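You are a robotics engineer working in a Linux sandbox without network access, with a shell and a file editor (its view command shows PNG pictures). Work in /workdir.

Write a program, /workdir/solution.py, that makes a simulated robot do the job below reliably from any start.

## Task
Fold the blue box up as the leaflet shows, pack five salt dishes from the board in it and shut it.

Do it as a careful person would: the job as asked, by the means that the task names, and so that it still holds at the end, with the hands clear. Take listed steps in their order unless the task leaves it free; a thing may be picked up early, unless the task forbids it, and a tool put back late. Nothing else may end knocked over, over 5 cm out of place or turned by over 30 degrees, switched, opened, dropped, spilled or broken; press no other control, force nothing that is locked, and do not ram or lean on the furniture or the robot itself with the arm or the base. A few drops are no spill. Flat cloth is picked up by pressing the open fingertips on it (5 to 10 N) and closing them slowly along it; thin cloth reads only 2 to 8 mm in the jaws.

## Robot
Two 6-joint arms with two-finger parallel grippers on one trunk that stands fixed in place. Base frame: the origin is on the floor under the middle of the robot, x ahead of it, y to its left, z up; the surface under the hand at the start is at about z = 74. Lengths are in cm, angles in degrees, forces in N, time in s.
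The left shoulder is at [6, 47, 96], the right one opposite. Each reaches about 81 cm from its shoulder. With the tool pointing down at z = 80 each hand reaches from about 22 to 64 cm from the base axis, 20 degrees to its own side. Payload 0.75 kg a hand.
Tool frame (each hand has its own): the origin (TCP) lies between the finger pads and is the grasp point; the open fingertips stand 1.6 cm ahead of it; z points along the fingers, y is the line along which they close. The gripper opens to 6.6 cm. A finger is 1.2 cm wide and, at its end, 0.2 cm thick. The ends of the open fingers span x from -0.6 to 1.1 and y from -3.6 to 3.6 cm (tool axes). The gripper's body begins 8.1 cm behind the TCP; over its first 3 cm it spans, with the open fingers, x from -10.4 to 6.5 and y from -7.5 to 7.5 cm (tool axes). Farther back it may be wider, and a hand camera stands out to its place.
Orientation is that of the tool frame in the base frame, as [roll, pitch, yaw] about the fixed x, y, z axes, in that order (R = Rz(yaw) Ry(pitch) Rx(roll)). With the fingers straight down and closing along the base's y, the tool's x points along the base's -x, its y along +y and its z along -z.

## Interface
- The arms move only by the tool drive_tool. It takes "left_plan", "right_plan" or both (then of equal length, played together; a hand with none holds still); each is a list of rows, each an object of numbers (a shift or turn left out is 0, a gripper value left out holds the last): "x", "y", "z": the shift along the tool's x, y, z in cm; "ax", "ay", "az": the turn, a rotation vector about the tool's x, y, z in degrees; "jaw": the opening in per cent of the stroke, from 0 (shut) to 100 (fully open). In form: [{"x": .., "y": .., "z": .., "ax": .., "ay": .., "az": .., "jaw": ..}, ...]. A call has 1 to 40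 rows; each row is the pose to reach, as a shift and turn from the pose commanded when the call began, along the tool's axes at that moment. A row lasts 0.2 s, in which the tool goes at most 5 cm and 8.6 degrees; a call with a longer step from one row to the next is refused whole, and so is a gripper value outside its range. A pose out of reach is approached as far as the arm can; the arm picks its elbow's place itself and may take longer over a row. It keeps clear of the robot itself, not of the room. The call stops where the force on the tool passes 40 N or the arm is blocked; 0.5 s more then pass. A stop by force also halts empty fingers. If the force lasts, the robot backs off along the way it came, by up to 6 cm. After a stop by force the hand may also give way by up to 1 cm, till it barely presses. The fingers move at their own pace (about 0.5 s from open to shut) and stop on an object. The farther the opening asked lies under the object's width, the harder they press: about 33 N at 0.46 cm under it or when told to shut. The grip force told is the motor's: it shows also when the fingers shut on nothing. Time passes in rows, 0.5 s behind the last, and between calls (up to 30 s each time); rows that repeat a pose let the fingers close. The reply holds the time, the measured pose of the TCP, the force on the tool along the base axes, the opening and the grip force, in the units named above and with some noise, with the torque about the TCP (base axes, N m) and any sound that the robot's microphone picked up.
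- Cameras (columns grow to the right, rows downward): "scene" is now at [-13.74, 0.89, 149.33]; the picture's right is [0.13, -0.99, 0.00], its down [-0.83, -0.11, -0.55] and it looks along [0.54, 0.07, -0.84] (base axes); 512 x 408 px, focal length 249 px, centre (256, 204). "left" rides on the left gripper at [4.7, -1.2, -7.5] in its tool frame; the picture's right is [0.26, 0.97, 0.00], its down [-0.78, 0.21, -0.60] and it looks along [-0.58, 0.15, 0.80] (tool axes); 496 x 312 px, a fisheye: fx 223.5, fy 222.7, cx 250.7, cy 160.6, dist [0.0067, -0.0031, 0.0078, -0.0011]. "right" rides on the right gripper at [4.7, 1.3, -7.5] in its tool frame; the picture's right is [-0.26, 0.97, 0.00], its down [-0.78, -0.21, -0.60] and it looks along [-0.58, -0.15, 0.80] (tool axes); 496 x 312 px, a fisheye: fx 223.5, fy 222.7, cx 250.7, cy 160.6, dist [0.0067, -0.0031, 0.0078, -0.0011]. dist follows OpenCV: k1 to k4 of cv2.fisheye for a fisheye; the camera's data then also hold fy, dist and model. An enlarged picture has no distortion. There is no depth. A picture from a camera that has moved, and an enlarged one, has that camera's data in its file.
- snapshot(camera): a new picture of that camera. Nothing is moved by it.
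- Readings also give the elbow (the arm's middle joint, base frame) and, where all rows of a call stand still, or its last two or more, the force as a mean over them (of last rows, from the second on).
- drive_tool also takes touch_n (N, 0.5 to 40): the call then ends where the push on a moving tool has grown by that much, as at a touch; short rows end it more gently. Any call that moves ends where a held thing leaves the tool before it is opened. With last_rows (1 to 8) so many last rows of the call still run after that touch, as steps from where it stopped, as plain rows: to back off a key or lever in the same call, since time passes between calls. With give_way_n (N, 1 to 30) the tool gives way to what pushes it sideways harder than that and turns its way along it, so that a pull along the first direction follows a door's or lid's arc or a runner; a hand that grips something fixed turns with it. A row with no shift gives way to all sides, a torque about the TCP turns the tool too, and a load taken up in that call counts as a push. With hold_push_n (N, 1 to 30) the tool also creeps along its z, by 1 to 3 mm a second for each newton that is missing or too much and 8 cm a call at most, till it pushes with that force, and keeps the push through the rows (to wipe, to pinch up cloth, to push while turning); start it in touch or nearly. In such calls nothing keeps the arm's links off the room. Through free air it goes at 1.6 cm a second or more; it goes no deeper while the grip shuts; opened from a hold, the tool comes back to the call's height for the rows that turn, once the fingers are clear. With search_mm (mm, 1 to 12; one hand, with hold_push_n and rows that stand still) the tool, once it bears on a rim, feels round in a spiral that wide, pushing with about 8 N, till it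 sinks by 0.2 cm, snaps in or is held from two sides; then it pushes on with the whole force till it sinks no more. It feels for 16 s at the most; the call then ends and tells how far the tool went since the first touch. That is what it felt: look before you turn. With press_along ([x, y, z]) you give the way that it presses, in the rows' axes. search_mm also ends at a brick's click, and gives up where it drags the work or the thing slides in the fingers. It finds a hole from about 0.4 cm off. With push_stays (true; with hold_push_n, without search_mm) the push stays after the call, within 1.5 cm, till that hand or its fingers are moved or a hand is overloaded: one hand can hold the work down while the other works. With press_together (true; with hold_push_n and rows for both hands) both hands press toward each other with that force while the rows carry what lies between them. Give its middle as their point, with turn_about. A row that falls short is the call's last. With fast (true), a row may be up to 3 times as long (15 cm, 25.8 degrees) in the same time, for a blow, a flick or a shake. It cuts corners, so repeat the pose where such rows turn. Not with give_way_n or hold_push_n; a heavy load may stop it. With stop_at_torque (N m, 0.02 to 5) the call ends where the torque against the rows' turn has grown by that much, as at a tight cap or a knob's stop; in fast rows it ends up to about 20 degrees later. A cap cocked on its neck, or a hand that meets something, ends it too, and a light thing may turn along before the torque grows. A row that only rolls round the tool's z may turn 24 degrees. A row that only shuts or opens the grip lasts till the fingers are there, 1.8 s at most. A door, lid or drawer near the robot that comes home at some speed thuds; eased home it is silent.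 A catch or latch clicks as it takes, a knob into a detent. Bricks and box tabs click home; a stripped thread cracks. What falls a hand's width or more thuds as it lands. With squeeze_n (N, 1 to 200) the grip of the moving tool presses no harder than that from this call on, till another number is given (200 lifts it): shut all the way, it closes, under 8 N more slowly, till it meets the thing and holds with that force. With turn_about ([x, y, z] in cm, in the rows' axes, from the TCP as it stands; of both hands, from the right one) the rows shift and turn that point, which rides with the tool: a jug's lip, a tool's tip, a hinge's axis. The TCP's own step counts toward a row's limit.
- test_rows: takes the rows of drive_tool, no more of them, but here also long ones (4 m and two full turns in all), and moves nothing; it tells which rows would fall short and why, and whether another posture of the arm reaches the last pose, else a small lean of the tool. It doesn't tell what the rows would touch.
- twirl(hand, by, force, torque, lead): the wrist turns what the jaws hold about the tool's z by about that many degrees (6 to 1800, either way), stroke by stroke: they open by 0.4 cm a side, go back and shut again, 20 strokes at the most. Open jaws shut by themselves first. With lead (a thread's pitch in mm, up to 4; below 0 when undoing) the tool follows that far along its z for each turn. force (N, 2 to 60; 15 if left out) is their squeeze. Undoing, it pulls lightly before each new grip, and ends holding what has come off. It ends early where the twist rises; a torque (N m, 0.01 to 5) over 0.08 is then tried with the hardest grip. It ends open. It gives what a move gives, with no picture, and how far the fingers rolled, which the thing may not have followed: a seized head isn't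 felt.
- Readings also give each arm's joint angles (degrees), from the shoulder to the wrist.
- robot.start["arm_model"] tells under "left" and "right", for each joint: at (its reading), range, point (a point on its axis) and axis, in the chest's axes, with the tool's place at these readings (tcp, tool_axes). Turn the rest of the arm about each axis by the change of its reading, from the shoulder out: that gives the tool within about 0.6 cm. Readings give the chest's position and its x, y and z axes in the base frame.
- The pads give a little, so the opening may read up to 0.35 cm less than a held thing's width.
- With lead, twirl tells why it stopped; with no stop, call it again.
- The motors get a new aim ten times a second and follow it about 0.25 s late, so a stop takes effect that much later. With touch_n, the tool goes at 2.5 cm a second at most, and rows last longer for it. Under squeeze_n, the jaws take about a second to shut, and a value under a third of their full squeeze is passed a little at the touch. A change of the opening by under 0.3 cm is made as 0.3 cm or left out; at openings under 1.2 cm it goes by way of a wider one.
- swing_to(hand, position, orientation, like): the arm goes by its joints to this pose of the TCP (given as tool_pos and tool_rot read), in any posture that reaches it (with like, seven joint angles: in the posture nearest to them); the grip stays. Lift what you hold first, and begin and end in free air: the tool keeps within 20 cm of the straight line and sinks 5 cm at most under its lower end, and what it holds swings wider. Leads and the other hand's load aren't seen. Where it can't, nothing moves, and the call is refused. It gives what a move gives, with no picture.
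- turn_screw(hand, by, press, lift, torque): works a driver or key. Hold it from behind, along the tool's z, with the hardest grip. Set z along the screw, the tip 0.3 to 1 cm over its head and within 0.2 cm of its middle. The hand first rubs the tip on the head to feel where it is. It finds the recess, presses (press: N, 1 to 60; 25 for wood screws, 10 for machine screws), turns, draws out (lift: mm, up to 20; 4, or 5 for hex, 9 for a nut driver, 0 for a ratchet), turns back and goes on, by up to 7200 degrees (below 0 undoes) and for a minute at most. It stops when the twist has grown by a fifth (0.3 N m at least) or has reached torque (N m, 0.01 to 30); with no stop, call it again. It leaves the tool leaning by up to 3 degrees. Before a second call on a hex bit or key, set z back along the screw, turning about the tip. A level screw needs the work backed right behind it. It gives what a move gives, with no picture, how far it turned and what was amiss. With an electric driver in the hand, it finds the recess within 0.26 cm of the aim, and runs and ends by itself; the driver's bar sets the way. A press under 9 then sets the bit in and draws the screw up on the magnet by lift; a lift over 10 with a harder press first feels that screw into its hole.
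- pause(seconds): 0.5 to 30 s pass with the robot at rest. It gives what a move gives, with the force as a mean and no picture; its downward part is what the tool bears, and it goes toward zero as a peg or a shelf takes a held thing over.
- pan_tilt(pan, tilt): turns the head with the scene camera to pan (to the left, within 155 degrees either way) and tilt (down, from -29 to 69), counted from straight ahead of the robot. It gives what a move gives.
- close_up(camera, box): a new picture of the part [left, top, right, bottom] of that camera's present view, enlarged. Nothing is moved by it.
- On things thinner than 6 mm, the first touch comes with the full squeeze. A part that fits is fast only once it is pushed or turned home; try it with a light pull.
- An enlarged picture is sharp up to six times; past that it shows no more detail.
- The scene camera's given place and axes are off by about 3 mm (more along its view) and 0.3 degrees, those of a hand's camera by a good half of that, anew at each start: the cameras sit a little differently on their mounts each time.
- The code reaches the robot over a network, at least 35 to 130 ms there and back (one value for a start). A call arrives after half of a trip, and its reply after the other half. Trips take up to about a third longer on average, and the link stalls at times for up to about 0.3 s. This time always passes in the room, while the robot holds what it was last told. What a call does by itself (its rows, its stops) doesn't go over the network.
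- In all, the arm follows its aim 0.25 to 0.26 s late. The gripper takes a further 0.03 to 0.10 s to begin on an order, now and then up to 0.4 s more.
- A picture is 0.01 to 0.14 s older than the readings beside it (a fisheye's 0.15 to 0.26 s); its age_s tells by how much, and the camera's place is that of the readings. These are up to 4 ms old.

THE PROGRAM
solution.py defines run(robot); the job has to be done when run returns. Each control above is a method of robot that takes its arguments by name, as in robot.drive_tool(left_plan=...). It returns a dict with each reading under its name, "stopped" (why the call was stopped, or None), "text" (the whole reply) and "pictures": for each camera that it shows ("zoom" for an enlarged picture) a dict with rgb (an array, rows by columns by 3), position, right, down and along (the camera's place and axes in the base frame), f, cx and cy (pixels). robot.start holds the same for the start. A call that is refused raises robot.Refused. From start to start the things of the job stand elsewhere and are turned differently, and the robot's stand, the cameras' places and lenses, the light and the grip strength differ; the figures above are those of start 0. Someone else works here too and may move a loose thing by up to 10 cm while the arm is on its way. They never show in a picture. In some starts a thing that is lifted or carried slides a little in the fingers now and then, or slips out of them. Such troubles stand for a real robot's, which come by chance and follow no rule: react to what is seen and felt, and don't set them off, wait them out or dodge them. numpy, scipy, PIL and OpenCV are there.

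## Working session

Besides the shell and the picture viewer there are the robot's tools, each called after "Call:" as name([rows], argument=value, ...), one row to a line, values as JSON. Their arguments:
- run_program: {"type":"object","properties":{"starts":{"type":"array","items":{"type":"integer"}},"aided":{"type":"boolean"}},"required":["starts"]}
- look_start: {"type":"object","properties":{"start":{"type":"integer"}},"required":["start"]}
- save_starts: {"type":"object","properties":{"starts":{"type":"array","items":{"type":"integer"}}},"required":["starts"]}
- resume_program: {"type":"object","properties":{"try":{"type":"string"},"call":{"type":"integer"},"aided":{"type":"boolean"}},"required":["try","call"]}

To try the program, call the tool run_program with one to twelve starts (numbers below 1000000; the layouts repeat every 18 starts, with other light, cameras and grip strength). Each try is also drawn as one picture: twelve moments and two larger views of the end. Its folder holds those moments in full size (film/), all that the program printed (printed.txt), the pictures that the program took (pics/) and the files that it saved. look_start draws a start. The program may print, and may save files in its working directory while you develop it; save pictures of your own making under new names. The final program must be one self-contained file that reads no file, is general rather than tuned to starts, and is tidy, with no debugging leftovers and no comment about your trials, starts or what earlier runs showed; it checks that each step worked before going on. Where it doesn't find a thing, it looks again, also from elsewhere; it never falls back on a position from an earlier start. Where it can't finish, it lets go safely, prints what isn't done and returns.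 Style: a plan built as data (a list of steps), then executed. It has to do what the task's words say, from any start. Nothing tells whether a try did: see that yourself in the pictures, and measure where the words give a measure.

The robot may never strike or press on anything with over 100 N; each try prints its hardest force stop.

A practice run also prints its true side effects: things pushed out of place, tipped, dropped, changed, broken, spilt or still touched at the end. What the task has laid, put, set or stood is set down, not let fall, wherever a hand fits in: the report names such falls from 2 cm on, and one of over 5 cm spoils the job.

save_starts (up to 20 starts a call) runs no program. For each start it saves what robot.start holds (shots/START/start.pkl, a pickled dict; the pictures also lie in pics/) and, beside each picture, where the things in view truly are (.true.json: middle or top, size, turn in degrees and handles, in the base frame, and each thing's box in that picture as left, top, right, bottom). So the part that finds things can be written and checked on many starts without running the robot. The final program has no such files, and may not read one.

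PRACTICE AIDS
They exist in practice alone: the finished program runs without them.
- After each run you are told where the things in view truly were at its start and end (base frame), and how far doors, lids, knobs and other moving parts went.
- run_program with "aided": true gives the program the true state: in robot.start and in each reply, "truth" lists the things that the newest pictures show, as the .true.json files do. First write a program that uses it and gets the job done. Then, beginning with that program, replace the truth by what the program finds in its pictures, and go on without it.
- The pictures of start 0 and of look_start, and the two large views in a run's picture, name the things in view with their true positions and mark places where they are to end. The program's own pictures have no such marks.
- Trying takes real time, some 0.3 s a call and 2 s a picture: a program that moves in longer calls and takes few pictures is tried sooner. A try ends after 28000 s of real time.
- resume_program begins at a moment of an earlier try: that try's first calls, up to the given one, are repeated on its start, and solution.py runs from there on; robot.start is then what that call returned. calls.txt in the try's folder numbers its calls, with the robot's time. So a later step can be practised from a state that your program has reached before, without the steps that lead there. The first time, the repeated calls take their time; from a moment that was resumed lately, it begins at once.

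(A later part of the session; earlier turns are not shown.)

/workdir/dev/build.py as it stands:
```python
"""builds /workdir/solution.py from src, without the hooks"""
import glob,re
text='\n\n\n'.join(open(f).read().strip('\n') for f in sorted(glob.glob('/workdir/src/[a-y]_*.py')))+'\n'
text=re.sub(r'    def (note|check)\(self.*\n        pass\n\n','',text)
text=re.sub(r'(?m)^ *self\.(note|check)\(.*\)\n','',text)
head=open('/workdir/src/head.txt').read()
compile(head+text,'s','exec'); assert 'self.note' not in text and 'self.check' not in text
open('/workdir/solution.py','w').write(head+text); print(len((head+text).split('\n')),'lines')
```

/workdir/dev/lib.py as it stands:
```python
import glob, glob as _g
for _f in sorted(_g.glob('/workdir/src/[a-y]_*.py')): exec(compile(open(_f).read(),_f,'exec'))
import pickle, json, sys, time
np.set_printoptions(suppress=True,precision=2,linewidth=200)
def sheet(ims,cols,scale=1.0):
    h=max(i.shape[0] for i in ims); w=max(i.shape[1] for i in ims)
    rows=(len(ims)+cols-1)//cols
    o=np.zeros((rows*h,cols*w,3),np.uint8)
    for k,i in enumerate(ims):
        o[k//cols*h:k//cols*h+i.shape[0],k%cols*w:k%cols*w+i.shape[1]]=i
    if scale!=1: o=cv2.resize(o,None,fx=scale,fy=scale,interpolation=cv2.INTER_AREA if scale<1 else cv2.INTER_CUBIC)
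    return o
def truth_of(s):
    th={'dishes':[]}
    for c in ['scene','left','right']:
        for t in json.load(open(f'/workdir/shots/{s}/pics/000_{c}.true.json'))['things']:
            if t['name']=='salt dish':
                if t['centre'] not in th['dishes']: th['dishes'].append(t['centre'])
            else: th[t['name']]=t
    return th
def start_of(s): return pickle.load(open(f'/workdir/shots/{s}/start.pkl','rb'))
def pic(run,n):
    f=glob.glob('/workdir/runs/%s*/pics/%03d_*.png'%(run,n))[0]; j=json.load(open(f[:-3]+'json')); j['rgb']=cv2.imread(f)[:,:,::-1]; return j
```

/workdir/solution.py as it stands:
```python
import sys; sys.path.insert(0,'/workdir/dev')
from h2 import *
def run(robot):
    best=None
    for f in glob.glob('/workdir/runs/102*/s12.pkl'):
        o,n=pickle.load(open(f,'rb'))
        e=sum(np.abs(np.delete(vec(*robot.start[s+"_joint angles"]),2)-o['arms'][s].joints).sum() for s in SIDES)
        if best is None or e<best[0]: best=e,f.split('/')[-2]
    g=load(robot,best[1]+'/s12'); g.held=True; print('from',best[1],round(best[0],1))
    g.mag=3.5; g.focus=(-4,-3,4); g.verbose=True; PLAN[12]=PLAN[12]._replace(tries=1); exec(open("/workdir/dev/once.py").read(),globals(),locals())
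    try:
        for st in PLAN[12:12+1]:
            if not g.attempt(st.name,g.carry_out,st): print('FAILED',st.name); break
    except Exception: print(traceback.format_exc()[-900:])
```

```bash
cd /workdir; cat src/e_rig.py src/e_watch.py src/f_bench.py
```

```text
# ---------------------------------------------------------------- moving

FREE, LOADED, PRESSING = np.ones(6), vec(0, 1, 1, 0, 0, 0), np.zeros(6)     # the joints that correct their aims
ROW_KEYS = ("x", "y", "z", "ax", "ay", "az")
OTHER = {"left": "right", "right": "left"}

# A place on a hand's way: the fingertips' frame, the opening, the push, and the box's shape at that moment.
Way = namedtuple("Way", "pose gap force box", defaults=(np.zeros(3), None))


class Blocked(Trouble):
    """A move was stopped on its way."""


def plan_rows(arm, aims, gaps):
    """The rows for these aims, long steps split, and for each row the aim that it leads to."""
    rows, index, last = [], [], arm.command
    for k, (q, gap) in enumerate(zip(aims, gaps)):
        pose = arm.tool(q)
        distance, angle = apart(last, pose)
        count = int(max(distance / 4.7, angle / 8.2)) + 1
        for part in range(1, count + 1):
            step = inverse(arm.command) @ blend(last, pose, part / count)
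            rows.append(dict(zip(ROW_KEYS, map(float, np.r_[step[:3, 3], rotvec(step[:3, :3])])),
                             jaw=float(np.clip(100 * gap / STROKE, 0, 100))))
            index.append(k)
        last = pose
    return rows, index


class Rig:
    """Both arms, moved one at a time along tracks of (readings, opening, push)."""

    def __init__(self, robot):
        self.robot = robot
        self.arms = {side: Arm(side, robot.start) for side in SIDES}
        self.heard, self.slipped = "", False

    def take(self, reply):
        for arm in self.arms.values():
            arm.read(reply)
        self.heard += "".join(re.findall(r"heard:(.*)", reply["text"]))

    def wait(self, seconds):
        self.take(self.robot.pause(seconds=seconds))

    def drive(self, side, track, mode):
        """One call. Returns the number of the track's points that were reached."""
        arm = self.arms[side]
        path, gaps, forces = zip(*track)
        aims, before = arm.aims(path, forces), arm.joints
        rows, index = plan_rows(arm, aims, gaps)
        reply = self.robot.drive_tool(**{side + "_plan": rows})
        self.take(reply)
        short = re.search(r"out of reach.*?row (\d+)", reply["text"])
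        if not reply["stopped"] and not short:
            arm.command, arm.opening, arm.push = arm.tool(aims[-1]), gaps[-1], forces[-1]
            arm.strain = aims[-1] - arm.joints - arm.lead(arm.goal)
            arm.learn(before, mode)
            return len(track)
        self.slipped = "left the tool" in (reply["stopped"] or "")
        row = short or re.search(r"row (\d+)", reply["stopped"])
        last = index[min(int(row.group(1)), len(index)) - 1] if row else len(track) - 1
        arm.goal, arm.opening, arm.push = arm.joints, gaps[last], np.zeros(3)
        arm.command = arm.tool(arm.joints + arm.lead(arm.joints))
        if reply["stopped"]:
            for each in self.arms.values():
                each.resign()
        if short:
            raise Blocked(f"the {side} hand cannot reach its way")
        return int(np.argmin([apart(arm.tip(q), arm.tip())[0] for q in path[:last + 1]]))

    def play(self, side, track, mode, stops=2):
        """Follow a track; after a stop by force the other hand takes up its work again and the rest goes slower."""
        while track:
            done = self.drive(side, track[:34], mode)
            stopped, track = done < len(track[:34]), track[done:]
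            if stopped:
                other = self.arms[OTHER[side]]
                self.drive(OTHER[side], [(other.goal, other.opening, share * other.push) for share in (0.3, 0.7, 1)],
                           PRESSING)
                stops -= 0.3 if self.slipped else 1
                if stops < 0:
                    raise Blocked(f"the {side} hand meets too much force")
            if stopped and not self.slipped:
                starts = [self.arms[side].goal] + [point[0] for point in track]
                track = [(q, *point[1:]) for start, point in zip(starts, track)
                         for q in ((start + point[0]) / 2, point[0])]

    def track(self, side, ways, speed):
        arm = self.arms[side]
        last, q, track = Way(arm.tip(arm.goal), arm.opening, arm.push), arm.goal, []
        for way in ways:
            distance, angle = apart(last.pose, way.pose)
            seconds = max(distance / speed, angle / 25, abs(way.gap - last.gap) / 8,
                          np.linalg.norm(way.force - last.force) / 20)
            for t in np.linspace(0, 1, max(1, int(np.ceil(seconds / 0.2))) + 1)[1:]:
                q = arm.joints_for(blend(last.pose, way.pose, t))
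                if q is None:
                    raise Blocked(f"the {side} hand cannot reach its way")
                track.append((q, last.gap + t * (way.gap - last.gap), last.force + t * (way.force - last.force)))
            last = way
        return track

    def go(self, side, ways, speed=10.0, mode=FREE, settle=0, dwell=0):
        """Move straight from way to way; returns by how much the fingertips miss the last one."""
        arm, track = self.arms[side], self.track(side, ways, speed)
        self.play(side, track + track[-1:] * dwell, mode)
        for _ in range(settle):
            if apart(arm.tip(), ways[-1].pose)[0] > 0.1:
                self.play(side, track[-1:], mode)
        return arm.tip()[:3, 3] - ways[-1].pose[:3, 3]


# ---------------------------------------------------------------- keeping clear

PLATE_EDGE, PLATE_TOP = 17.5, 83.3      # the plate that the arms stand on
AMPLE = 1.5                             # clearance that counts as enough


def arm_cloud(arm, ways):
    """What an arm takes up along its ways: points of the hand and of the forearm's axis."""
    return (np.concatenate([apply(way.pose, hand_points(way.gap)) for way in ways]),
            np.concatenate([arm.limbs(arm.joints_for(way.pose)) for way in ways]))


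def clearance(arm, ways, table, things, other=None, touched=(), needed=-np.inf):
    """The least room that an arm has along its ways, in cm, its ease counted in; ends early once below `needed`.
    `things` are points to keep off, `other` is the other arm's cloud; the fingers may meet the `touched` panels."""
    least = AMPLE
    postures = [arm.joints_for(way.pose) for way in ways]
    if any(q is None for q in postures):
        return -np.inf
    least = min(least, AMPLE * min(arm.ease(q) for q in postures))
    for way, q in zip(ways, postures):
        if least < needed:
            break
        limbs, points = arm.limbs(q), apply(way.pose, hand_points(way.gap))
        middle = apply(way.pose, (0, 0, -10))
        true_and_read = np.r_[points, apply(arm.tool(q) @ TIP, hand_points(way.gap))]
        rooms = [np.maximum(true_and_read[:, 0] - PLATE_EDGE, true_and_read[:, 2] - PLATE_TOP).min() - 0.7,
                 points[-len(BODY):, 2].min() - table]
        cloud = things if other is None else np.r_[things, other[0]]
        near = cloud[np.linalg.norm(cloud - middle, axis=1) < 16]
        if len(near):
            rooms.append(np.min(hand_distance(way.pose, way.gap, near)))
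        if other is not None:
            rooms.append(np.min(hand_distance(way.pose, way.gap, other[1])) - LINK_RADIUS)
            rooms.append(cdist(limbs, other[1]).min() - 2 * LINK_RADIUS)
        rooms.append(cdist(limbs, cloud[::3]).min() - LINK_RADIUS)
        if way.box is not None:
            card, meant = way.box.points(touched)
            fingers, body = hand_distance(way.pose, way.gap, card)
            rooms += [body.min(), fingers[~meant].min() + (0.0 if not touched else 0.2 if "floor" == touched[0] else 1.0)]
        least = min(least, *rooms)
    return least


# ---------------------------------------------------------------- looking

class Watcher(Rig):
    """The arms with what the cameras tell of the table."""

    def __init__(self, robot):
        super().__init__(robot)
        self.table, self.box, self.board, self.leaflet = 74.0, None, None, None
        self.loose, self.packed = [], []        # dishes on the table or the board, and dishes in the box's axes
        self.clutter, self.pushed = np.zeros((0, 3)), np.zeros(3)       # what lies about; how far the board was moved
        self.things = np.zeros((1, 3))          # points of all that the hands and the box must keep off
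        self.scene_error = np.zeros(6)
        self.scene = self.scene_view(robot.start["pictures"]["scene"])

    def note(self, *what):
        pass

    def check(self, side):
        pass

    def scene_view(self, picture):
        return View(picture, camera_frame(picture) @ nudge(self.scene_error))

    def overview(self):
        self.scene = self.scene_view(self.robot.snapshot(camera="scene")["pictures"]["scene"])
        return self.scene

    def zoom(self, points, margin=3.0):
        """An enlarged picture from the scene camera that holds these points."""
        pixels, size = self.scene.project(points), vec(*self.scene.rgb.shape[1::-1])
        border = margin * self.scene.focal[0] / np.linalg.norm(np.mean(points, 0) - self.scene.pose[:3, 3])
        half = size / 2 * np.clip(((np.ptp(pixels, axis=0) + 2 * border) / size).max(), 1 / 6, 1)
        middle = np.clip((pixels.min(0) + pixels.max(0)) / 2, half, size - half)
        part = [int(v) for v in np.r_[middle - half, middle + half]]
        return self.scene_view(self.robot.close_up(camera="scene", box=part)["pictures"]["zoom"])

    def hand_view(self, side):
        self.wait(0.5)
        arm = self.arms[side]
        return View(self.robot.snapshot(camera=side)["pictures"][side], arm.eye(arm.joints))

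    def take_stock(self, without=None, board=True):
        dishes = [dish for dish in self.loose if dish is not without] + [self.box.at(*dish) for dish in self.packed]
        movable = [apply(self.board, BOARD_POINTS)] + [dish + DISH_POINTS for dish in dishes]
        self.things = np.concatenate([self.clutter, apply(self.leaflet, LEAFLET_POINTS)] + movable * board)

    def dishes_in(self, view):
        """The dishes that a view shows, each on the level of what it stands on."""
        eye, dishes = view.pose[:3, 3], find_dishes(view, self.board[2, 3])
        for k, dish in enumerate(dishes):
            if np.any(np.abs(apply(inverse(self.board), dish)[:2]) > BOARD_SIZE[:2] / 2):
                sight = dish + 0.72 * DISH_HEIGHT * Z_AXIS - eye
                dishes[k] = dish + sight * (self.table + CARD - dish[2]) / sight[2]
        return dishes

    def count_dishes(self):
        """See which dishes are in the box and where the others stand."""
        around = np.r_[apply(self.board, BOARD_POINTS), self.box.at(0, HALF_Y, 0)[None], self.box.at(0, -HALF_Y, 0)[None]]
        for margin in (9, 20):
            dishes = self.dishes_in(self.zoom(around, margin))
            if len(dishes) == DISH_COUNT:
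                break
        local = [apply(inverse(self.box.pose), dish) for dish in dishes]
        inside = [abs(x) < HALF_X and abs(y) < HALF_Y for x, y, _ in local]
        self.packed = [dish for dish, packed in zip(local, inside) if packed]
        self.loose = [dish for dish, packed in zip(dishes, inside) if not packed]
        self.take_stock()

    def track_box(self, views, expect, far):
        """Fit the box to some views; tells by how much the first of them disagrees with it."""
        evidence = [Evidence(view, self.box.pose[:3, 3], apply(self.leaflet, LEAFLET_OUTLINE)) for view in views]
        self.box = follow_box(self.box, evidence, expect, far)
        return evidence[0].misfit(self.box)

    def look(self, expect=None):
        """See where the box lies and how it is folded; `expect` are the angles that the last step should have left."""
        far, expect = False, expect or {}
        for allowed in (14, 14, 25, 40, 40):
            before, card = self.box.pose, np.r_[self.box.points()[0], self.box.folded(expect).points()[0]]
            near = [side for side, arm in self.arms.items() if expect and cdist(card, [arm.tip()[:3, 3]]).min() < 14]
            views = [self.zoom(card, 14 if far else 3)] + [self.hand_view(side) for side in near]
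            agrees = self.track_box(views, expect, far) < allowed
            if agrees and not far and apart(before, self.box.pose)[0] < 2.5:
                return
            far = not agrees and not far
        raise Trouble("the box is not seen as it should be")
# ---------------------------------------------------------------- the work bench

# A piece of work for one hand: the ways in, through the work and out again, and the panels that it may touch.
Stroke = namedtuple("Stroke", "enter work leave touched")
ROOMY = 1.0         # a posture with this clearance is taken without a further search


def all_ways(stroke):
    return stroke.enter + stroke.work + stroke.leave


def flipped(stroke, turn):
    """The same stroke with the hand turned about its fingers."""
    def flip(ways):
        return [way._replace(pose=way.pose @ frame(rot_z(turn))) for way in ways]

    return Stroke(flip(stroke.enter), flip(stroke.work), flip(stroke.leave), stroke.touched)


class Moved(Trouble):
    """A thing is no longer where the step was planned for."""


class Cramped(Trouble):
    """A hand has no room for its work where the box is now."""


class Bench(Watcher):
    """Hands that find their way among the things on the table."""

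    def __init__(self, robot):
        super().__init__(robot)
        self.holding = dict.fromkeys(SIDES)     # the way at which a hand presses on the card
        self.caution = 0.0                      # further room that is wanted after a move was blocked

    def here(self, side):
        arm = self.arms[side]
        return Way(arm.tip(arm.goal), arm.opening)

    def room(self, side, ways, other=None, touched=(), needed=-np.inf):
        return clearance(self.arms[side], ways, self.table, self.things, other, touched, needed)

    def choose(self, side, make, variants, other=None, enough=ROOMY, least=-0.3):
        """The first variant whose stroke has room enough, else the one with the most."""
        best = (least, None)
        for variant in variants:
            stroke = make(*variant)
            room = self.room(side, all_ways(stroke), other, stroke.touched, best[0])
            if room > best[0]:
                best = room, variant
            if room >= min(enough + self.caution, AMPLE):
                break
        if best[1] is None:
            raise Cramped(f"the {side} hand has no room for its work")
        self.note(side, make.__name__, best)
        return best[1]

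    def above(self, way, height=7.0):
        """The same way with the lower fingertip lifted to a height over the table."""
        lowest = way.pose[2, 3] - abs(way.pose[2, 1]) * way.gap / 2
        return Way(shifted(way.pose, max(1.0, self.table + height - lowest) * Z_AXIS), way.gap, box=way.box)

    def route(self, side, goal):
        """The roomiest of some routes through the air, with its clearance."""
        arm, start = self.arms[side], self.here(side)
        q0, q1 = arm.goal, arm.joints_for(goal.pose)
        other = arm_cloud(self.arms[OTHER[side]], [self.here(OTHER[side])])
        count = int(max(apart(start.pose, goal.pose)[0] / 2.5, np.abs(q1 - q0).max() / 8)) + 3
        best = (-np.inf, None)
        for lift, straight in product((0, 4, 9, 15), (1, 0)):
            ways = []
            for t in np.linspace(0, 1, count + 1)[1:]:
                pose = arm.tip(q0 + t * (q1 - q0))
                line = start.pose[:3, 3] + t * (goal.pose[:3, 3] - start.pose[:3, 3])
                rise = lift * min(1, 4 * t, 4 - 4 * t) * Z_AXIS
                ways.append(Way(shifted(pose, straight * (line - pose[:3, 3]) + rise), goal.gap, box=self.box))
            room = self.room(side, ways[:-1], other, needed=best[0])
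            if room > best[0]:
                best = room, ways
            if room >= ROOMY:
                break
        return best

    def travel(self, side, goal):
        self.let_go(side)
        room, ways = self.route(side, goal)
        if room < 0.3 and not self.holding[OTHER[side]]:
            self.park(OTHER[side])
            room, ways = self.route(side, goal)
        if room < -0.3:
            raise Cramped(f"the {side} hand finds no way through")
        self.go(side, ways, speed=14)

    def box_stays(self):
        """Look again; tells whether the box is still where the plan took it to be."""
        planned = self.box.pose
        self.look()
        distance, angle = apart(planned, self.box.pose)
        return distance < 1.2 and angle < 5

    def approach(self, side, goal):
        self.travel(side, goal)
        if not self.box_stays():
            raise Moved("the box keeps moving")

    def park(self, side):
        """Take a hand out of the way, and out of the scene camera's view of the box."""
        s = SIGN[side]
        goal = Way(frame(hand(-30 * s), (36, 48 * s, self.table + 17)), self.arms[side].opening)
        if apart(self.here(side).pose, goal.pose)[0] > 1:
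            self.let_go(side)
            self.go(side, self.route(side, goal)[1], speed=14)

    def park_both(self):
        for side in reversed(SIDES):
            self.park(side)

    # -------------------------------------------- holding the card down

    def pressing(self, x, y, heading, lean, bank, gap, boxes, touched, z=CARD):
        """Fingertips on the card that lies on the table, while the box takes the given shapes."""
        pose = frame(self.box.hand(heading, lean, bank), self.box.at(x, y, z))
        pose = shifted(pose, (pose[2, 3] - apply(pose, hand_points(gap))[:, 2].min()) * Z_AXIS)
        down = Way(pose, gap, box=self.box)
        return Stroke([self.above(down), self.above(down, z + 1.0)], [down._replace(box=box) for box in boxes], [], touched)

    def press(self, side, stroke, force):
        other = arm_cloud(self.arms[OTHER[side]], [self.here(OTHER[side])])
        if self.room(side, [way._replace(box=None) for way in stroke.enter], other) < ROOMY:
            self.park(OTHER[side])
        self.approach(side, stroke.enter[0])
        self.go(side, stroke.enter[1:], settle=1)
        down = stroke.work[0]
        self.go(side, [down, Way(down.pose, down.gap, -force * Z_AXIS)], speed=2, mode=PRESSING)
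        self.holding[side] = stroke

    def let_go(self, side):
        stroke, self.holding[side] = self.holding[side], None
        if stroke:
            self.go(side, stroke.enter[::-1], speed=12, mode=PRESSING)

    def bearing(self, side, point):
        """The way from an arm's shoulder to a point, in degrees from the box's x."""
        way = (point - self.arms[side].shoulder) @ self.box.pose[:3, :3]
        return np.degrees(np.arctan2(way[1], way[0]))

    def hold_for(self, worker, stroke, spots, panels=(), force=15.0):
        """Let the other hand hold the card down at the first of the spots that leaves room for the stroke."""
        side, touched = OTHER[worker], ("floor", *panels)
        other = arm_cloud(self.arms[worker], all_ways(stroke)[::2] + stroke.work[-1:])
        boxes = [way.box for way in stroke.work[::-4]]
        now = self.holding[side]
        if now and now.touched == touched and min(
                np.linalg.norm(now.work[0].pose[:3, 3] - self.box.at(*spot, CARD)) for spot in spots) < 1.5:
            if self.room(side, [now.work[0]._replace(box=box) for box in boxes], other, touched) >= 0.7 * ROOMY:
                return

        def holder(gap, spot, turn, lean):
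            return self.pressing(*spot, self.bearing(side, self.box.at(*spot, 0)) + turn, lean, 0, gap, boxes, touched)

        variant = self.choose(side, holder, product((STROKE, 3.5), spots, (0, 25, -25, 50, -50), (12, 24, 30, 36, 42, 0)), other)
        self.let_go(worker)
        self.press(side, holder(*variant), force)

    # -------------------------------------------- folding with one finger

    def finger_way(self, box, name, spot, R, which, gap=STROKE, off=0.0):
        """One finger at a panel's outer face, or `off` from it, and above the table."""
        pose = shifted(touching(box, name, spot, R, which, gap), -off * box.frames()[name][:3, 2])
        lowest = apply(pose, finger(which, gap)[:14])[:, 2].min()
        return Way(shifted(pose, max(0.0, self.table + 0.2 - lowest) * Z_AXIS), gap, box=box)

    def begin(self, side, make, variant, speed=10.0):
        """Bring a hand to the start of its work, by a last look from close above it."""
        self.approach(side, make(*variant).enter[0])
        stroke = make(*variant)
        self.go(side, stroke.enter, speed=speed, settle=1)
        return stroke

    def pinch(self, side, way):
        self.go(side, [way], mode=PRESSING, dwell=2)
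        if self.arms[side].gap < 0.08:
            raise Blocked("the fingers shut on nothing")

    def perform(self, side, make, variant, wait, speed=4.0):
        stroke = self.begin(side, make, variant)
        if stroke.work[0].gap == 0:
            self.pinch(side, stroke.work[0])
        self.go(side, stroke.work, speed=speed, mode=LOADED)
        self.wait(wait)
        self.check(side)
        self.go(side, stroke.leave, speed=8, mode=LOADED)

    def retreat(self, side):
        """Let go of whatever a hand has, and draw it back along its fingers and up."""
        if self.holding[side]:
            return self.let_go(side)
        arm = self.arms[side]
        now = Way(arm.tip(), min(STROKE, arm.gap + 1.2))
        arm.goal = arm.joints
        back = Way(now.pose @ frame(p=(0, 0, -4)), now.gap)
        ways = [way for way in (now, back, self.above(back, 12)) if self.room(side, [way]) > -0.5]
        self.go(side, ways or [now], speed=6, mode=PRESSING)
```

```bash
cd /workdir; export OMP_NUM_THREADS=1 OPENBLAS_NUM_THREADS=1; cat dev/full.py; cp dev/full.py solution.py; python3 dev/build.py --help >/dev/null 2>&1; cp dev/full.py solution.py; head -50 dev/h2.py
```

```text
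import sys; sys.path.insert(0,'/workdir/dev')
from h2 import *
exec(open('/workdir/dev/x1.py').read())
def run(robot):
    g=fresh(robot); g.held=False
    job(g)
exec(open('/workdir/dev/lib.py').read())
import builtins,os,traceback
_log=open('log.txt','w')
_det=open('detail.txt','w')
def detail(*a): builtins.print(*a,file=_det,flush=True)
def print(*a,**k): builtins.print(*a,file=_log,flush=True); detail(*a)
def things(r):
    T=r.get('truth') or []; return T['things'] if isinstance(T,dict) else T
class Counted:
    def __init__(s,robot,n=0): s.r=robot;s.n=n;s.start=robot.start;s.Refused=robot.Refused;s.T={};s.pics=[];s.dishes=[]
    def __getattr__(s,k):
        f=getattr(s.r,k)
        def call(**kw):
            s.n+=1; r=s.last=f(**kw)
            if k in('snapshot','close_up'):
                s.T.update({t['name']:t for t in things(r)}); s.dishes=[t for t in things(r) if t['name']=='salt dish']
            extra=[l.replace('heard: ','')[:60] for l in r['text'].split('\n') if k in('drive_tool','pause') and not l.startswith(("time_s","left_","right_","chest","head","left joints","right joints","stops so far","stopped in"))]
            if extra or r['stopped']: print('  NOTE',s.n,re.sub(r'stopped in row (\d+) \((\w)\w+ hand\): the (\w+).*',r'r\1 \2 \3',r['stopped'] or '')[:40],*extra)
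            return r
        return call
TN={'front wall':'front','wall top':'top','inner wall':'inner','back wall':'back','left lid wing':'left wing','right lid wing':'right wing','lid flap':'tuck'}
def short(n): return ''.join(w[0] for w in n.split()) if ' ' in n else n
def where(g,b=None): b=b or g.box; return '(%.1f %.1f %.0f)'%(*b.pose[:2,3],rotvec(b.pose[:3,:3])[2])
def true_angles(T): return {TN.get(n[9:],n[9:]):t['now'] for n,t in T.items() if 'now' in t and n.startswith('blue box')}
def true_pose(T,table):
    P=[];Q=[]
    for n,t in T.items():
        loc={'':(0,0),'left side':(0,HALF_Y),'right side':(0,-HALF_Y),'front':(-HALF_X,0),'back':(HALF_X,0)}.get(TN.get(n[9:],n[9:])) if n.startswith('blue box') else None
        if loc is not None: P.append(loc); Q.append((t.get('pivot') or t['centre'])[:2])
    if len(P)<2: return None
    P=np.array(P,float);Q=np.array(Q);a=P-P.mean(0);b=Q-Q.mean(0)
    R=rot_z(np.degrees(np.arctan2((a[:,0]*b[:,1]-a[:,1]*b[:,0]).sum(),(a*b).sum()))); p=Q.mean(0)-R[:2,:2]@P.mean(0)
    return frame(R,(*p,table))
def pack_view(v): return dict(rgb=v.rgb,f=v.focal[0],fy=v.focal[1],cx=v.centre[0],cy=v.centre[1],model='fisheye' if v.dist is not None else None,dist=v.dist),v.pose
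_k=[0]
class Dev(Job):
    cheat=False; verbose=False; record=True; held=False; mag=3.5; focus=(2,0,2); stepname=''
    def note(s,*w):
        if 1:
            (print if s.verbose or w[0] not in SIDES+('calibrated','landed','gap','lower') or w[0] in SIDES and w[2][0]<0.35 else detail)('  ',*[('%.1f %s'%(x[0],[v if isinstance(v,str) else np.round(v,1).tolist() if not (isinstance(v,tuple) and isinstance(v[0],str)) else v for v in x[1]]) if isinstance(x,tuple) else x) for x in w])
    def save(s,name=None):
        d={k:v for k,v in s.__dict__.items() if k not in ('robot','scene','cheat','verbose','held','record','focus','mag') and not callable(v)}
        d['scene_packed']=(dict(pack_view(s.scene)[0],rgb=np.zeros(s.scene.rgb.shape[:2]+(0,))),s.scene.pose)
        pickle.dump((d,s.robot.n),open((name or 'c%d'%s.robot.n)+'.pkl','wb'))
    def changes(s,A):
        t=' '.join('%s=%.0f'%(short(n),A[n]) for n in CREASES if n in A and abs(A[n]-s.shown.get(n,0))>2.5)
        s.shown.update({n:A[n] for n in A if abs(A[n]-s.shown.get(n,0))>2.5}); return t
    def peek(s,tag='',side=None,cam=None):
        s.robot.T={}; v=s.zoom(s.box.at(*s.focus)[None],57/s.mag/1.0*0.9)
        if cam: v=s.hand_view(cam)
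```

Call:
run_program(starts=[54,55,56,57,58,59,61,63,64,66,67,70], aided=true)

```text
start 54: the program ran to its end; ended at 1443 s after 700 calls; force stops 8, the hardest at 57 N; side effects: none; picture: runs/115_start54/film.png
truly, at the start (base frame, cm): blue box middle [29.3, -13.1, 74.1], turned -102.0 degrees; salt dish middle [41.1, 11.5, 76.4], turned -103.0 degrees; blue box inside top [29.5, -13.1, 74.3], turned -102.0 degrees; salt dish middle [31.0, 21.6, 76.4], turned -103.0 degrees; salt dish middle [46.6, 18.1, 76.4], turned -103.0 degrees; salt dish middle [33.3, 13.3, 76.4], turned -103.0 degrees; salt dish middle [38.8, 19.8, 76.4], turned -103.0 degrees; blue box back wall middle [37.2, -14.7, 74.1], turned to -0.0 degrees (shut 90.0, open 0.0); blue box lid middle [44.7, -16.2, 74.1], turned to -0.0 degrees (shut 90.0, open 0.0); blue box left back ear middle [40.2, 0.1, 74.1], turned to 0.0 degrees (shut 90.0, open 0.0); blue box left lid wing middle [47.8, -2.5, 74.1], turned to 0.0 degrees (shut 90.0, open 0.0); blue box lid flap middle [51.7, -17.7, 74.1], turned to -0.0 degrees (shut 90.0, open 0.0); board middle [38.0, 16.1, 74.6], turned -103.0 degrees; blue box left side middle [32.4, 1.7, 74.1], turned to 0.0 degrees (shut 90.0, open 0.0); blue box right lid wing middle [42.1, -30.1, 74.1], turned to 0.0 degrees (shut 90.0, open 0.0); blue box right back ear middle [34.1, -29.5, 74.1], turned to 0.0 degrees (shut 90.0, open 0.0)
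truly, at the end (base frame, cm): blue box middle [36.7, -17.5, 74.1], turned 175.0 degrees; salt dish middle [45.2, -14.8, 75.5], turned -170.0 degrees; blue box inside top [36.7, -17.6, 74.3], turned 175.0 degrees; salt dish middle [37.1, -14.2, 75.5], turned -125.0 degrees; salt dish middle [27.5, -13.4, 75.5], turned 130.0 degrees; salt dish middle [41.2, -14.4, 75.5], turned -170.0 degrees; salt dish middle [31.6, -13.7, 75.5], turned -165.0 degrees; blue box lid flap middle [36.0, -26.2, 87.0], turned to 65.2 degrees (shut 90.0, open 0.0); blue box lid middle [35.9, -27.5, 80.7], turned to 75.6 degrees (shut 90.0, open 0.0); orange t-shirt middle [56.4, 43.2, 77.2], its own corners (two of the hem, then the upper outer ends) [[55.9, 51.1, 74.1], [56.9, 43.9, 74.1], [46.6, 38.2, 74.1], [64.1, 48.7, 74.1]], the middle of its top edge [54.2, 34.8, 74.5], 21% lying open; blue box left lid wing middle [48.7, -27.1, 81.0], turned to 88.5 degrees (shut 90.0, open 0.0); blue box right lid wing middle [23.4, -25.1, 81.0], turned to 92.8 degrees (shut 90.0, open 0.0); blue box back wall middle [36.1, -25.5, 74.6], turned to 13.1 degrees (shut 90.0, open 0.0); blue box left back ear middle [47.2, -23.6, 76.1], turned to 102.9 degrees (shut 90.0, open 0.0); blue box right back ear middle [25.3, -21.9, 76.1], turned to 102.8 degrees (shut 90.0, open 0.0); blue box left side middle [49.8, -18.5, 76.1], turned to 89.7 degrees (shut 90.0, open 0.0)
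truly, parts that move: blue box back wall turns from 90 (shut) to 0 (open) degrees: -0 at the start, -0.5 to 63.3 on the way, 13.1 at the end; blue box lid turns from 90 (shut) to 0 (open) degrees: -0 at the start, -0.1 to 133.2 on the way, 75.6 at the end; blue box left back ear turns from 90 (shut) to 0 (open) degrees: 0 at the start, -41.8 to 132.8 on the way, 102.9 at the end; blue box left lid wing turns from 90 (shut) to 0 (open) degrees: 0 at the start, -1.5 to 148.7 on the way, 88.5 at the end; blue box lid flap turns from 90 (shut) to 0 (open) degrees: -0 at the start, -16.7 to 112.9 on the way, 65.2 at the end; blue box left side turns from 90 (shut) to 0 (open) degrees: 0 at the start, -0.1 to 149.6 on the way, 89.7 at the end; blue box right lid wing turns from 90 (shut) to 0 (open) degrees: 0 at the start, -1.6 to 156.7 on the way, 92.8 at the end; blue box right back ear turns from 90 (shut) to 0 (open) degrees: 0 at the start, -78.9 to 172 on the way, 102.8 at the end

start 55: the program ran to its end; ended at 1221 s after 565 calls; force stops 1, the hardest at 40 N; side effects: dish board was pushed out of place; picture: runs/115_start55/film.png
truly, at the start (base frame, cm): blue box middle [31.0, -17.6, 74.1], turned -81.0 degrees; salt dish middle [49.5, 17.0, 76.4], turned -90.0 degrees; blue box inside top [31.2, -17.6, 74.3], turned -81.0 degrees; salt dish middle [37.5, 9.4, 76.4], turned -90.0 degrees; salt dish middle [45.5, 9.4, 76.4], turned -90.0 degrees; salt dish middle [41.5, 17.0, 76.4], turned -90.0 degrees; salt dish middle [33.5, 17.0, 76.4], turned -90.0 degrees; blue box back wall middle [39.0, -16.3, 74.1], turned to -0.0 degrees (shut 90.0, open 0.0); blue box left side middle [28.7, -2.6, 74.1], turned to 0.0 degrees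 (shut 90.0, open 0.0); blue box left back ear middle [36.7, -1.4, 74.1], turned to 0.0 degrees (shut 90.0, open 0.0); board middle [41.5, 13.2, 74.6], turned -90.0 degrees; blue box front wall middle [23.0, -18.8, 74.1], turned to -0.0 degrees (shut 90.0, open 0.0); blue box lid middle [46.6, -15.2, 74.1], turned to -0.0 degrees (shut 90.0, open 0.0); blue box left lid wing middle [44.7, -1.2, 74.1], turned to 0.0 degrees (shut 90.0, open 0.0); blue box left front ear middle [20.6, -3.9, 74.1], turned to 0.0 degrees (shut 90.0, open 0.0); blue box wall top middle [20.7, -19.2, 74.1], turned to -0.0 degrees (shut 90.0, open 0.0)
truly, at the end (base frame, cm): blue box inside top [35.1, -14.5, 74.3], turned -179.0 degrees; orange t-shirt middle [56.4, 43.2, 77.2], its own corners (two of the hem, then the upper outer ends) [[55.9, 51.1, 74.1], [56.9, 43.9, 74.1], [46.6, 38.2, 74.1], [64.1, 48.7, 74.1]], the middle of its top edge [54.2, 34.8, 74.5], 21% lying open; blue box back wall middle [35.3, -20.6, 76.1], turned to 87.0 degrees (shut 90.0, open 0.0); board middle [37.8, 19.8, 74.6], turned -69.0 degrees; blue box lid middle [35.1, -15.1, 77.7], turned to 96.2 degrees (shut 90.0, open 0.0); blue box right lid wing middle [22.4, -15.2, 76.3], turned to 89.4 degrees (shut 90.0, open 0.0); blue box right side middle [22.0, -14.7, 76.1], turned to 91.8 degrees (shut 90.0, open 0.0); blue box left side middle [48.2, -14.0, 76.1], turned to 90.7 degrees (shut 90.0, open 0.0); blue box wall top middle [35.0, -8.5, 78.1], turned to 90.7 degrees (shut 90.0, open 0.0); blue box lid flap middle [35.0, -9.3, 75.9], turned to 83.1 degrees (shut 90.0, open 0.0); blue box inner wall middle [35.0, -8.9, 76.1], turned to 88.2 degrees (shut 90.0, open 0.0); blue box front wall middle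 [34.9, -8.2, 76.1], turned to 89.2 degrees (shut 90.0, open 0.0)
truly, parts that move: blue box back wall turns from 90 (shut) to 0 (open) degrees: -0 at the start, -0.5 to 90.6 on the way, 87 at the end; blue box left side turns from 90 (shut) to 0 (open) degrees: 0 at the start, 0 to 159.9 on the way, 90.7 at the end; blue box left back ear turns from 90 (shut) to 0 (open) degrees: 0 at the start, -76.5 to 146.1 on the way, 89.3 at the end; blue box front wall turns from 90 (shut) to 0 (open) degrees: -0 at the start, -0 to 90.9 on the way, 89.2 at the end; blue box lid turns from 90 (shut) to 0 (open) degrees: -0 at the start, -0.1 to 96.4 on the way, 96.2 at the end; blue box left lid wing turns from 90 (shut) to 0 (open) degrees: 0 at the start, 0 to 148.3 on the way, 87.4 at the end; blue box left front ear turns from 90 (shut) to 0 (open) degrees: 0 at the start, -76.6 to 146.7 on the way, 86.7 at the end; blue box wall top turns from 90 (shut) to 0 (open) degrees: -0 at the start, -0 to 98.9 on the way, 90.7 at the end

start 56: the program ran to its end; ended at 1414 s after 653 calls; force stops 1, the hardest at 40 N; side effects: none; picture: runs/115_start56/film.png
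truly, at the start (base frame, cm): blue box middle [36.0, -12.8, 74.1], turned -76.0 degrees; salt dish middle [43.6, 13.5, 76.4], turned -92.0 degrees; blue box inside top [36.2, -12.7, 74.3], turned -76.0 degrees; salt dish middle [39.9, 21.2, 76.4], turned -92.0 degrees; salt dish middle [47.9, 20.9, 76.4], turned -92.0 degrees; salt dish middle [55.9, 20.6, 76.4], turned -92.0 degrees; salt dish middle [51.6, 13.2, 76.4], turned -92.0 degrees; blue box front wall middle [28.2, -14.8, 74.1], turned to -0.0 degrees (shut 90.0, open 0.0); blue box wall top middle [25.9, -15.3, 74.1], turned to -0.0 degrees (shut 90.0, open 0.0); blue box back wall middle [43.9, -10.8, 74.1], turned to -0.0 degrees (shut 90.0, open 0.0); blue box inner wall middle [23.8, -15.9, 74.1], turned to 0.0 degrees (shut 90.0, open 0.0); blue box left side middle [32.4, 1.9, 74.1], turned to 0.0 degrees (shut 90.0, open 0.0); blue box left front ear middle [24.4, -0.2, 74.1], turned to 0.0 degrees (shut 90.0, open 0.0); blue box left back ear middle [40.2, 3.8, 74.1], turned to 0.0 degrees (shut 90.0, open 0.0); blue box right side middle [39.7, -27.4, 74.1], turned to 0.0 degrees (shut 90.0, open 0.0); blue box lid middle [51.3, -9.0, 74.1], turned to -0.0 degrees (shut 90.0, open 0.0)
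truly, at the end (base frame, cm): blue box middle [35.6, -14.7, 74.1], turned -176.0 degrees; blue box inside top [35.6, -14.8, 74.3], turned -176.0 degrees; orange t-shirt middle [61.4, 48.2, 77.2], its own corners (two of the hem, then the upper outer ends) [[60.9, 56.1, 74.1], [61.9, 48.9, 74.1], [51.6, 43.2, 74.1], [69.1, 53.7, 74.1]], the middle of its top edge [59.2, 39.8, 74.5], 21% lying open; blue box back wall middle [36.0, -20.9, 76.1], turned to 87.0 degrees (shut 90.0, open 0.0); blue box lid middle [35.6, -15.4, 77.8], turned to 95.9 degrees (shut 90.0, open 0.0); blue box right lid wing middle [22.9, -16.1, 76.3], turned to 88.9 degrees (shut 90.0, open 0.0); board middle [47.8, 17.1, 74.6], turned -92.0 degrees; blue box right side middle [22.5, -15.6, 76.1], turned to 91.8 degrees (shut 90.0, open 0.0); blue box left side middle [48.7, -13.7, 76.1], turned to 91.3 degrees (shut 90.0, open 0.0); blue box wall top middle [35.2, -8.8, 78.1], turned to 87.2 degrees (shut 90.0, open 0.0); blue box lid flap middle [35.2, -9.7, 75.9], turned to 83.4 degrees (shut 90.0, open 0.0); blue box inner wall middle [35.2, -9.2, 76.2], turned to 91.7 degrees (shut 90.0, open 0.0); blue box front wall middle [35.2, -8.5, 76.1], turned to 89.2 degrees (shut 90.0, open 0.0)
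truly, parts that move: blue box front wall turns from 90 (shut) to 0 (open) degrees: -0 at the start, -0 to 90.9 on the way, 89.2 at the end; blue box wall top turns from 90 (shut) to 0 (open) degrees: -0 at the start, -0 to 99.1 on the way, 87.2 at the end; blue box back wall turns from 90 (shut) to 0 (open) degrees: -0 at the start, -0.5 to 90.7 on the way, 87 at the end; blue box inner wall turns from 90 (shut) to 0 (open) degrees: 0 at the start, 0 to 104.7 on the way, 91.7 at the end; blue box left side turns from 90 (shut) to 0 (open) degrees: 0 at the start, -0.1 to 155.7 on the way, 91.3 at the end; blue box left front ear turns from 90 (shut) to 0 (open) degrees: 0 at the start, -63.4 to 147.8 on the way, 89.5 at the end; blue box left back ear turns from 90 (shut) to 0 (open) degrees: 0 at the start, -63.3 to 145.7 on the way, 89.3 at the end; blue box right side turns from 90 (shut) to 0 (open) degrees: 0 at the start, 0 to 160.7 on the way, 91.8 at the end

start 57: the program ran to its end; ended at 1357 s after 639 calls; force stops 0; side effects: none; picture: runs/115_start57/film.png
truly, at the start (base frame, cm): blue box middle [32.8, -27.5, 74.1], turned -71.0 degrees; salt dish middle [31.7, 6.1, 76.4], turned 66.0 degrees; blue box inside top [32.9, -27.4, 74.3], turned -71.0 degrees; salt dish middle [45.8, 8.2, 76.4], turned 66.0 degrees; salt dish middle [46.4, -0.4, 76.4], turned 66.0 degrees; salt dish middle [38.4, 11.4, 76.4], turned 66.0 degrees; salt dish middle [39.1, 2.8, 76.4], turned 66.0 degrees; blue box back wall middle [40.5, -24.9, 74.1], turned to -0.0 degrees (shut 90.0, open 0.0); board middle [40.6, 6.3, 74.6], turned 66.0 degrees; blue box front wall middle [25.1, -30.1, 74.1], turned to -0.0 degrees (shut 90.0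, open 0.0); blue box lid middle [47.7, -22.5, 74.1], turned to -0.0 degrees (shut 90.0, open 0.0); blue box wall top middle [22.9, -30.8, 74.1], turned to -0.0 degrees (shut 90.0, open 0.0); blue box right side middle [37.6, -41.8, 74.1], turned to 0.0 degrees (shut 90.0, open 0.0); blue box left back ear middle [35.6, -10.6, 74.1], turned to 0.0 degrees (shut 90.0, open 0.0); blue box right back ear middle [45.2, -39.2, 74.1], turned to 0.0 degrees (shut 90.0, open 0.0); blue box inner wall middle [20.8, -31.6, 74.1], turned to 0.0 degrees (shut 90.0, open 0.0)
truly, at the end (base frame, cm): blue box middle [34.3, -12.2, 74.1], turned -172.0 degrees; blue box inside top [34.3, -12.4, 74.3], turned -172.0 degrees; orange t-shirt middle [56.4, 33.2, 77.2], its own corners (two of the hem, then the upper outer ends) [[55.9, 41.1, 74.1], [56.9, 33.9, 74.1], [46.6, 28.2, 74.1], [64.1, 38.7, 74.1]], the middle of its top edge [54.2, 24.8, 74.5], 21% lying open; blue box back wall middle [35.2, -18.4, 76.1], turned to 86.8 degrees (shut 90.0, open 0.0); blue box lid middle [34.4, -12.9, 77.9], turned to 94.2 degrees (shut 90.0, open 0.0); blue box right lid wing middle [21.8, -14.5, 76.5], turned to 89.7 degrees (shut 90.0, open 0.0); blue box right side middle [21.4, -14.1, 76.1], turned to 91.8 degrees (shut 90.0, open 0.0); blue box left side middle [47.3, -10.3, 76.1], turned to 90.6 degrees (shut 90.0, open 0.0); blue box lid flap middle [33.6, -7.2, 76.3], turned to 85.0 degrees (shut 90.0, open 0.0); blue box wall top middle [33.5, -6.4, 78.1], turned to 90.0 degrees (shut 90.0, open 0.0); blue box inner wall middle [33.5, -6.8, 76.2], turned to 89.0 degrees (shut 90.0, open 0.0)
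truly, parts that move: blue box back wall turns from 90 (shut) to 0 (open) degrees: -0 at the start, -1 to 90.7 on the way, 86.8 at the end; blue box front wall turns from 90 (shut) to 0 (open) degrees: -0 at the start, -0 to 90.9 on the way, 89.2 at the end; blue box lid turns from 90 (shut) to 0 (open) degrees: -0 at the start, -0.1 to 95.1 on the way, 94.2 at the end; blue box wall top turns from 90 (shut) to 0 (open) degrees: -0 at the start, -0 to 98.9 on the way, 90 at the end; blue box right side turns from 90 (shut) to 0 (open) degrees: 0 at the start, 0 to 160.1 on the way, 91.8 at the end; blue box left back ear turns from 90 (shut) to 0 (open) degrees: 0 at the start, -75.6 to 144.3 on the way, 89.3 at the end; blue box right back ear turns from 90 (shut) to 0 (open) degrees: 0 at the start, -77.4 to 147.3 on the way, 89.4 at the end; blue box inner wall turns from 90 (shut) to 0 (open) degrees: 0 at the start, 0 to 109.7 on the way, 89 at the end

start 58: the program ran to its end; ended at 1282 s after 578 calls; force stops 0; side effects: none; picture: runs/115_start58/film.png
truly, at the start (base frame, cm): blue box middle [42.7, -26.0, 74.1], turned -77.0 degrees; salt dish middle [62.4, 6.3, 76.4], turned -91.0 degrees; blue box inside top [42.9, -25.9, 74.3], turned -77.0 degrees; salt dish middle [46.4, 6.6, 76.4], turned -91.0 degrees; salt dish middle [58.2, -1.2, 76.4], turned -91.0 degrees; salt dish middle [54.4, 6.4, 76.4], turned -91.0 degrees; salt dish middle [50.2, -1.1, 76.4], turned -91.0 degrees; blue box left front ear middle [31.4, -13.1, 74.1], turned to 0.0 degrees (shut 90.0, open 0.0); blue box wall top middle [32.6, -28.3, 74.1], turned to -0.0 degrees (shut 90.0, open 0.0); blue box inner wall middle [30.4, -28.8, 74.1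], turned to 0.0 degrees (shut 90.0, open 0.0); blue box front wall middle [34.8, -27.8, 74.1], turned to -0.0 degrees (shut 90.0, open 0.0); blue box left side middle [39.4, -11.2, 74.1], turned to 0.0 degrees (shut 90.0, open 0.0); blue box left back ear middle [47.2, -9.5, 74.1], turned to 0.0 degrees (shut 90.0, open 0.0); blue box back wall middle [50.7, -24.2, 74.1], turned to -0.0 degrees (shut 90.0, open 0.0); blue box right front ear middle [38.0, -42.5, 74.1], turned to 0.0 degrees (shut 90.0, open 0.0); blue box left lid wing middle [55.2, -8.7, 74.1], turned to 0.0 degrees (shut 90.0, open 0.0)
truly, at the end (base frame, cm): blue box middle [35.8, -12.0, 74.1], turned -177.0 degrees; blue box inside top [35.9, -12.2, 74.3], turned -177.0 degrees; blue box back wall middle [36.1, -18.3, 76.1], turned to 86.8 degrees (shut 90.0, open 0.0); orange t-shirt middle [66.4, 33.2, 77.2], its own corners (two of the hem, then the upper outer ends) [[65.9, 41.1, 74.1], [66.9, 33.9, 74.1], [56.6, 28.2, 74.1], [74.1, 38.7, 74.1]], the middle of its top edge [64.2, 24.8, 74.5], 21% lying open; blue box lid middle [35.9, -12.7, 77.9], turned to 94.6 degrees (shut 90.0, open 0.0); blue box right lid wing middle [23.2, -13.1, 76.5], turned to 90.9 degrees (shut 90.0, open 0.0); blue box right side middle [22.8, -12.6, 76.1], turned to 91.4 degrees (shut 90.0, open 0.0); blue box left side middle [49.0, -11.4, 76.1], turned to 90.8 degrees (shut 90.0, open 0.0); blue box lid flap middle [35.6, -7.0, 76.2], turned to 84.7 degrees (shut 90.0, open 0.0); blue box wall top middle [35.6, -6.2, 78.1], turned to 88.8 degrees (shut 90.0, open 0.0); blue box inner wall middle [35.6, -6.6, 76.2], turned to 90.2 degrees (shut 90.0, open 0.0)
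truly, parts that move: blue box left front ear turns from 90 (shut) to 0 (open) degrees: 0 at the start, -76.3 to 142 on the way, 89.5 at the end; blue box wall top turns from 90 (shut) to 0 (open) degrees: -0 at the start, -0 to 98.9 on the way, 88.8 at the end; blue box inner wall turns from 90 (shut) to 0 (open) degrees: 0 at the start, 0 to 103.2 on the way, 90.2 at the end; blue box front wall turns from 90 (shut) to 0 (open) degrees: -0 at the start, -0.3 to 90.8 on the way, 89.2 at the end; blue box left side turns from 90 (shut) to 0 (open) degrees: 0 at the start, -0.1 to 159.8 on the way, 90.8 at the end; blue box left back ear turns from 90 (shut) to 0 (open) degrees: 0 at the start, -76.3 to 149.9 on the way, 89.3 at the end; blue box back wall turns from 90 (shut) to 0 (open) degrees: -0 at the start, -0.7 to 90.6 on the way, 86.8 at the end; blue box right front ear turns from 90 (shut) to 0 (open) degrees: 0 at the start, -74.9 to 147.3 on the way, 89.5 at the end

start 59: the program ran to its end; ended at 1467 s after 720 calls; force stops 17, the hardest at 51 N; side effects: none; picture: runs/115_start59/film.png
truly, at the start (base frame, cm): blue box middle [34.4, -12.7, 74.1], turned -69.0 degrees; salt dish middle [37.8, 14.0, 76.4], turned -90.0 degrees; blue box inside top [34.6, -12.6, 74.3], turned -69.0 degrees; salt dish middle [41.8, 21.5, 76.4], turned -90.0 degrees; salt dish middle [49.8, 21.5, 76.4], turned -90.0 degrees; salt dish middle [45.8, 13.9, 76.4], turned -90.0 degrees; salt dish middle [33.8, 21.6, 76.4], turned -90.0 degrees; blue box back wall middle [42.0, -9.7, 74.1], turned to -0.0 degrees (shut 90.0, open 0.0); blue box front wall middle [26.9, -15.7, 74.1], turned to -0.0 degrees (shut 90.0, open 0.0); blue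 box left side middle [28.9, 1.4, 74.1], turned to 0.0 degrees (shut 90.0, open 0.0); blue box wall top middle [24.7, -16.5, 74.1], turned to -0.0 degrees (shut 90.0, open 0.0); blue box left back ear middle [36.4, 4.3, 74.1], turned to 0.0 degrees (shut 90.0, open 0.0); blue box lid middle [49.1, -7.0, 74.1], turned to -0.0 degrees (shut 90.0, open 0.0); blue box inner wall middle [22.7, -17.3, 74.1], turned to 0.0 degrees (shut 90.0, open 0.0); blue box left front ear middle [21.2, -1.7, 74.1], turned to 0.0 degrees (shut 90.0, open 0.0); board middle [41.8, 17.7, 74.6], turned -90.0 degrees
truly, at the end (base frame, cm): blue box middle [35.3, -14.2, 74.1], turned -175.0 degrees; salt dish middle [43.5, -15.7, 75.5], turned -172.0 degrees; blue box inside top [35.3, -14.3, 74.3], turned -175.0 degrees; salt dish middle [35.4, -16.8, 75.5], turned -127.0 degrees; salt dish middle [27.3, -17.0, 75.5], turned -169.0 degrees; salt dish middle [39.3, -12.0, 75.5], turned -156.0 degrees; salt dish middle [30.9, -12.9, 75.5], turned -143.0 degrees; blue box lid flap middle [35.9, -21.3, 89.2], turned to 65.1 degrees (shut 90.0, open 0.0); orange t-shirt middle [56.4, 48.2, 77.2], its own corners (two of the hem, then the upper outer ends) [[55.9, 56.1, 74.1], [56.9, 48.9, 74.1], [46.6, 43.2, 74.1], [64.1, 53.7, 74.1]], the middle of its top edge [54.2, 39.8, 74.5], 21% lying open; blue box lid middle [36.0, -22.7, 82.9], turned to 38.0 degrees (shut 90.0, open 0.0); blue box right lid wing middle [22.9, -22.5, 83.1], turned to 76.9 degrees (shut 90.0, open 0.0); blue box back wall middle [35.9, -21.5, 75.7], turned to 51.9 degrees (shut 90.0, open 0.0); blue box left lid wing middle [48.6, -20.2, 83.1], turned to 89.0 degrees (shut 90.0, open 0.0); blue box right back ear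 middle [24.9, -21.0, 76.1], turned to 89.3 degrees (shut 90.0, open 0.0); blue box left back ear middle [46.6, -19.1, 76.0], turned to 87.6 degrees (shut 90.0, open 0.0); board middle [41.8, 17.8, 74.6], turned -90.0 degrees
truly, parts that move: blue box back wall turns from 90 (shut) to 0 (open) degrees: -0 at the start, -0.8 to 91.6 on the way, 51.9 at the end; blue box front wall turns from 90 (shut) to 0 (open) degrees: -0 at the start, -0 to 90.9 on the way, 89.2 at the end; blue box left side turns from 90 (shut) to 0 (open) degrees: 0 at the start, 0 to 157.1 on the way, 91.4 at the end; blue box wall top turns from 90 (shut) to 0 (open) degrees: -0 at the start, -0 to 99.2 on the way, 87.2 at the end; blue box left back ear turns from 90 (shut) to 0 (open) degrees: 0 at the start, -67.7 to 146.8 on the way, 87.6 at the end; blue box lid turns from 90 (shut) to 0 (open) degrees: -0 at the start, -0.1 to 67 on the way, 38 at the end; blue box inner wall turns from 90 (shut) to 0 (open) degrees: 0 at the start, 0 to 107.1 on the way, 91.7 at the end; blue box left front ear turns from 90 (shut) to 0 (open) degrees: 0 at the start, -67.8 to 146.1 on the way, 86.6 at the end

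start 61: the program ran to its end; ended at 1345 s after 617 calls; force stops 1, the hardest at 40 N; side effects: none; picture: runs/115_start61/film.png
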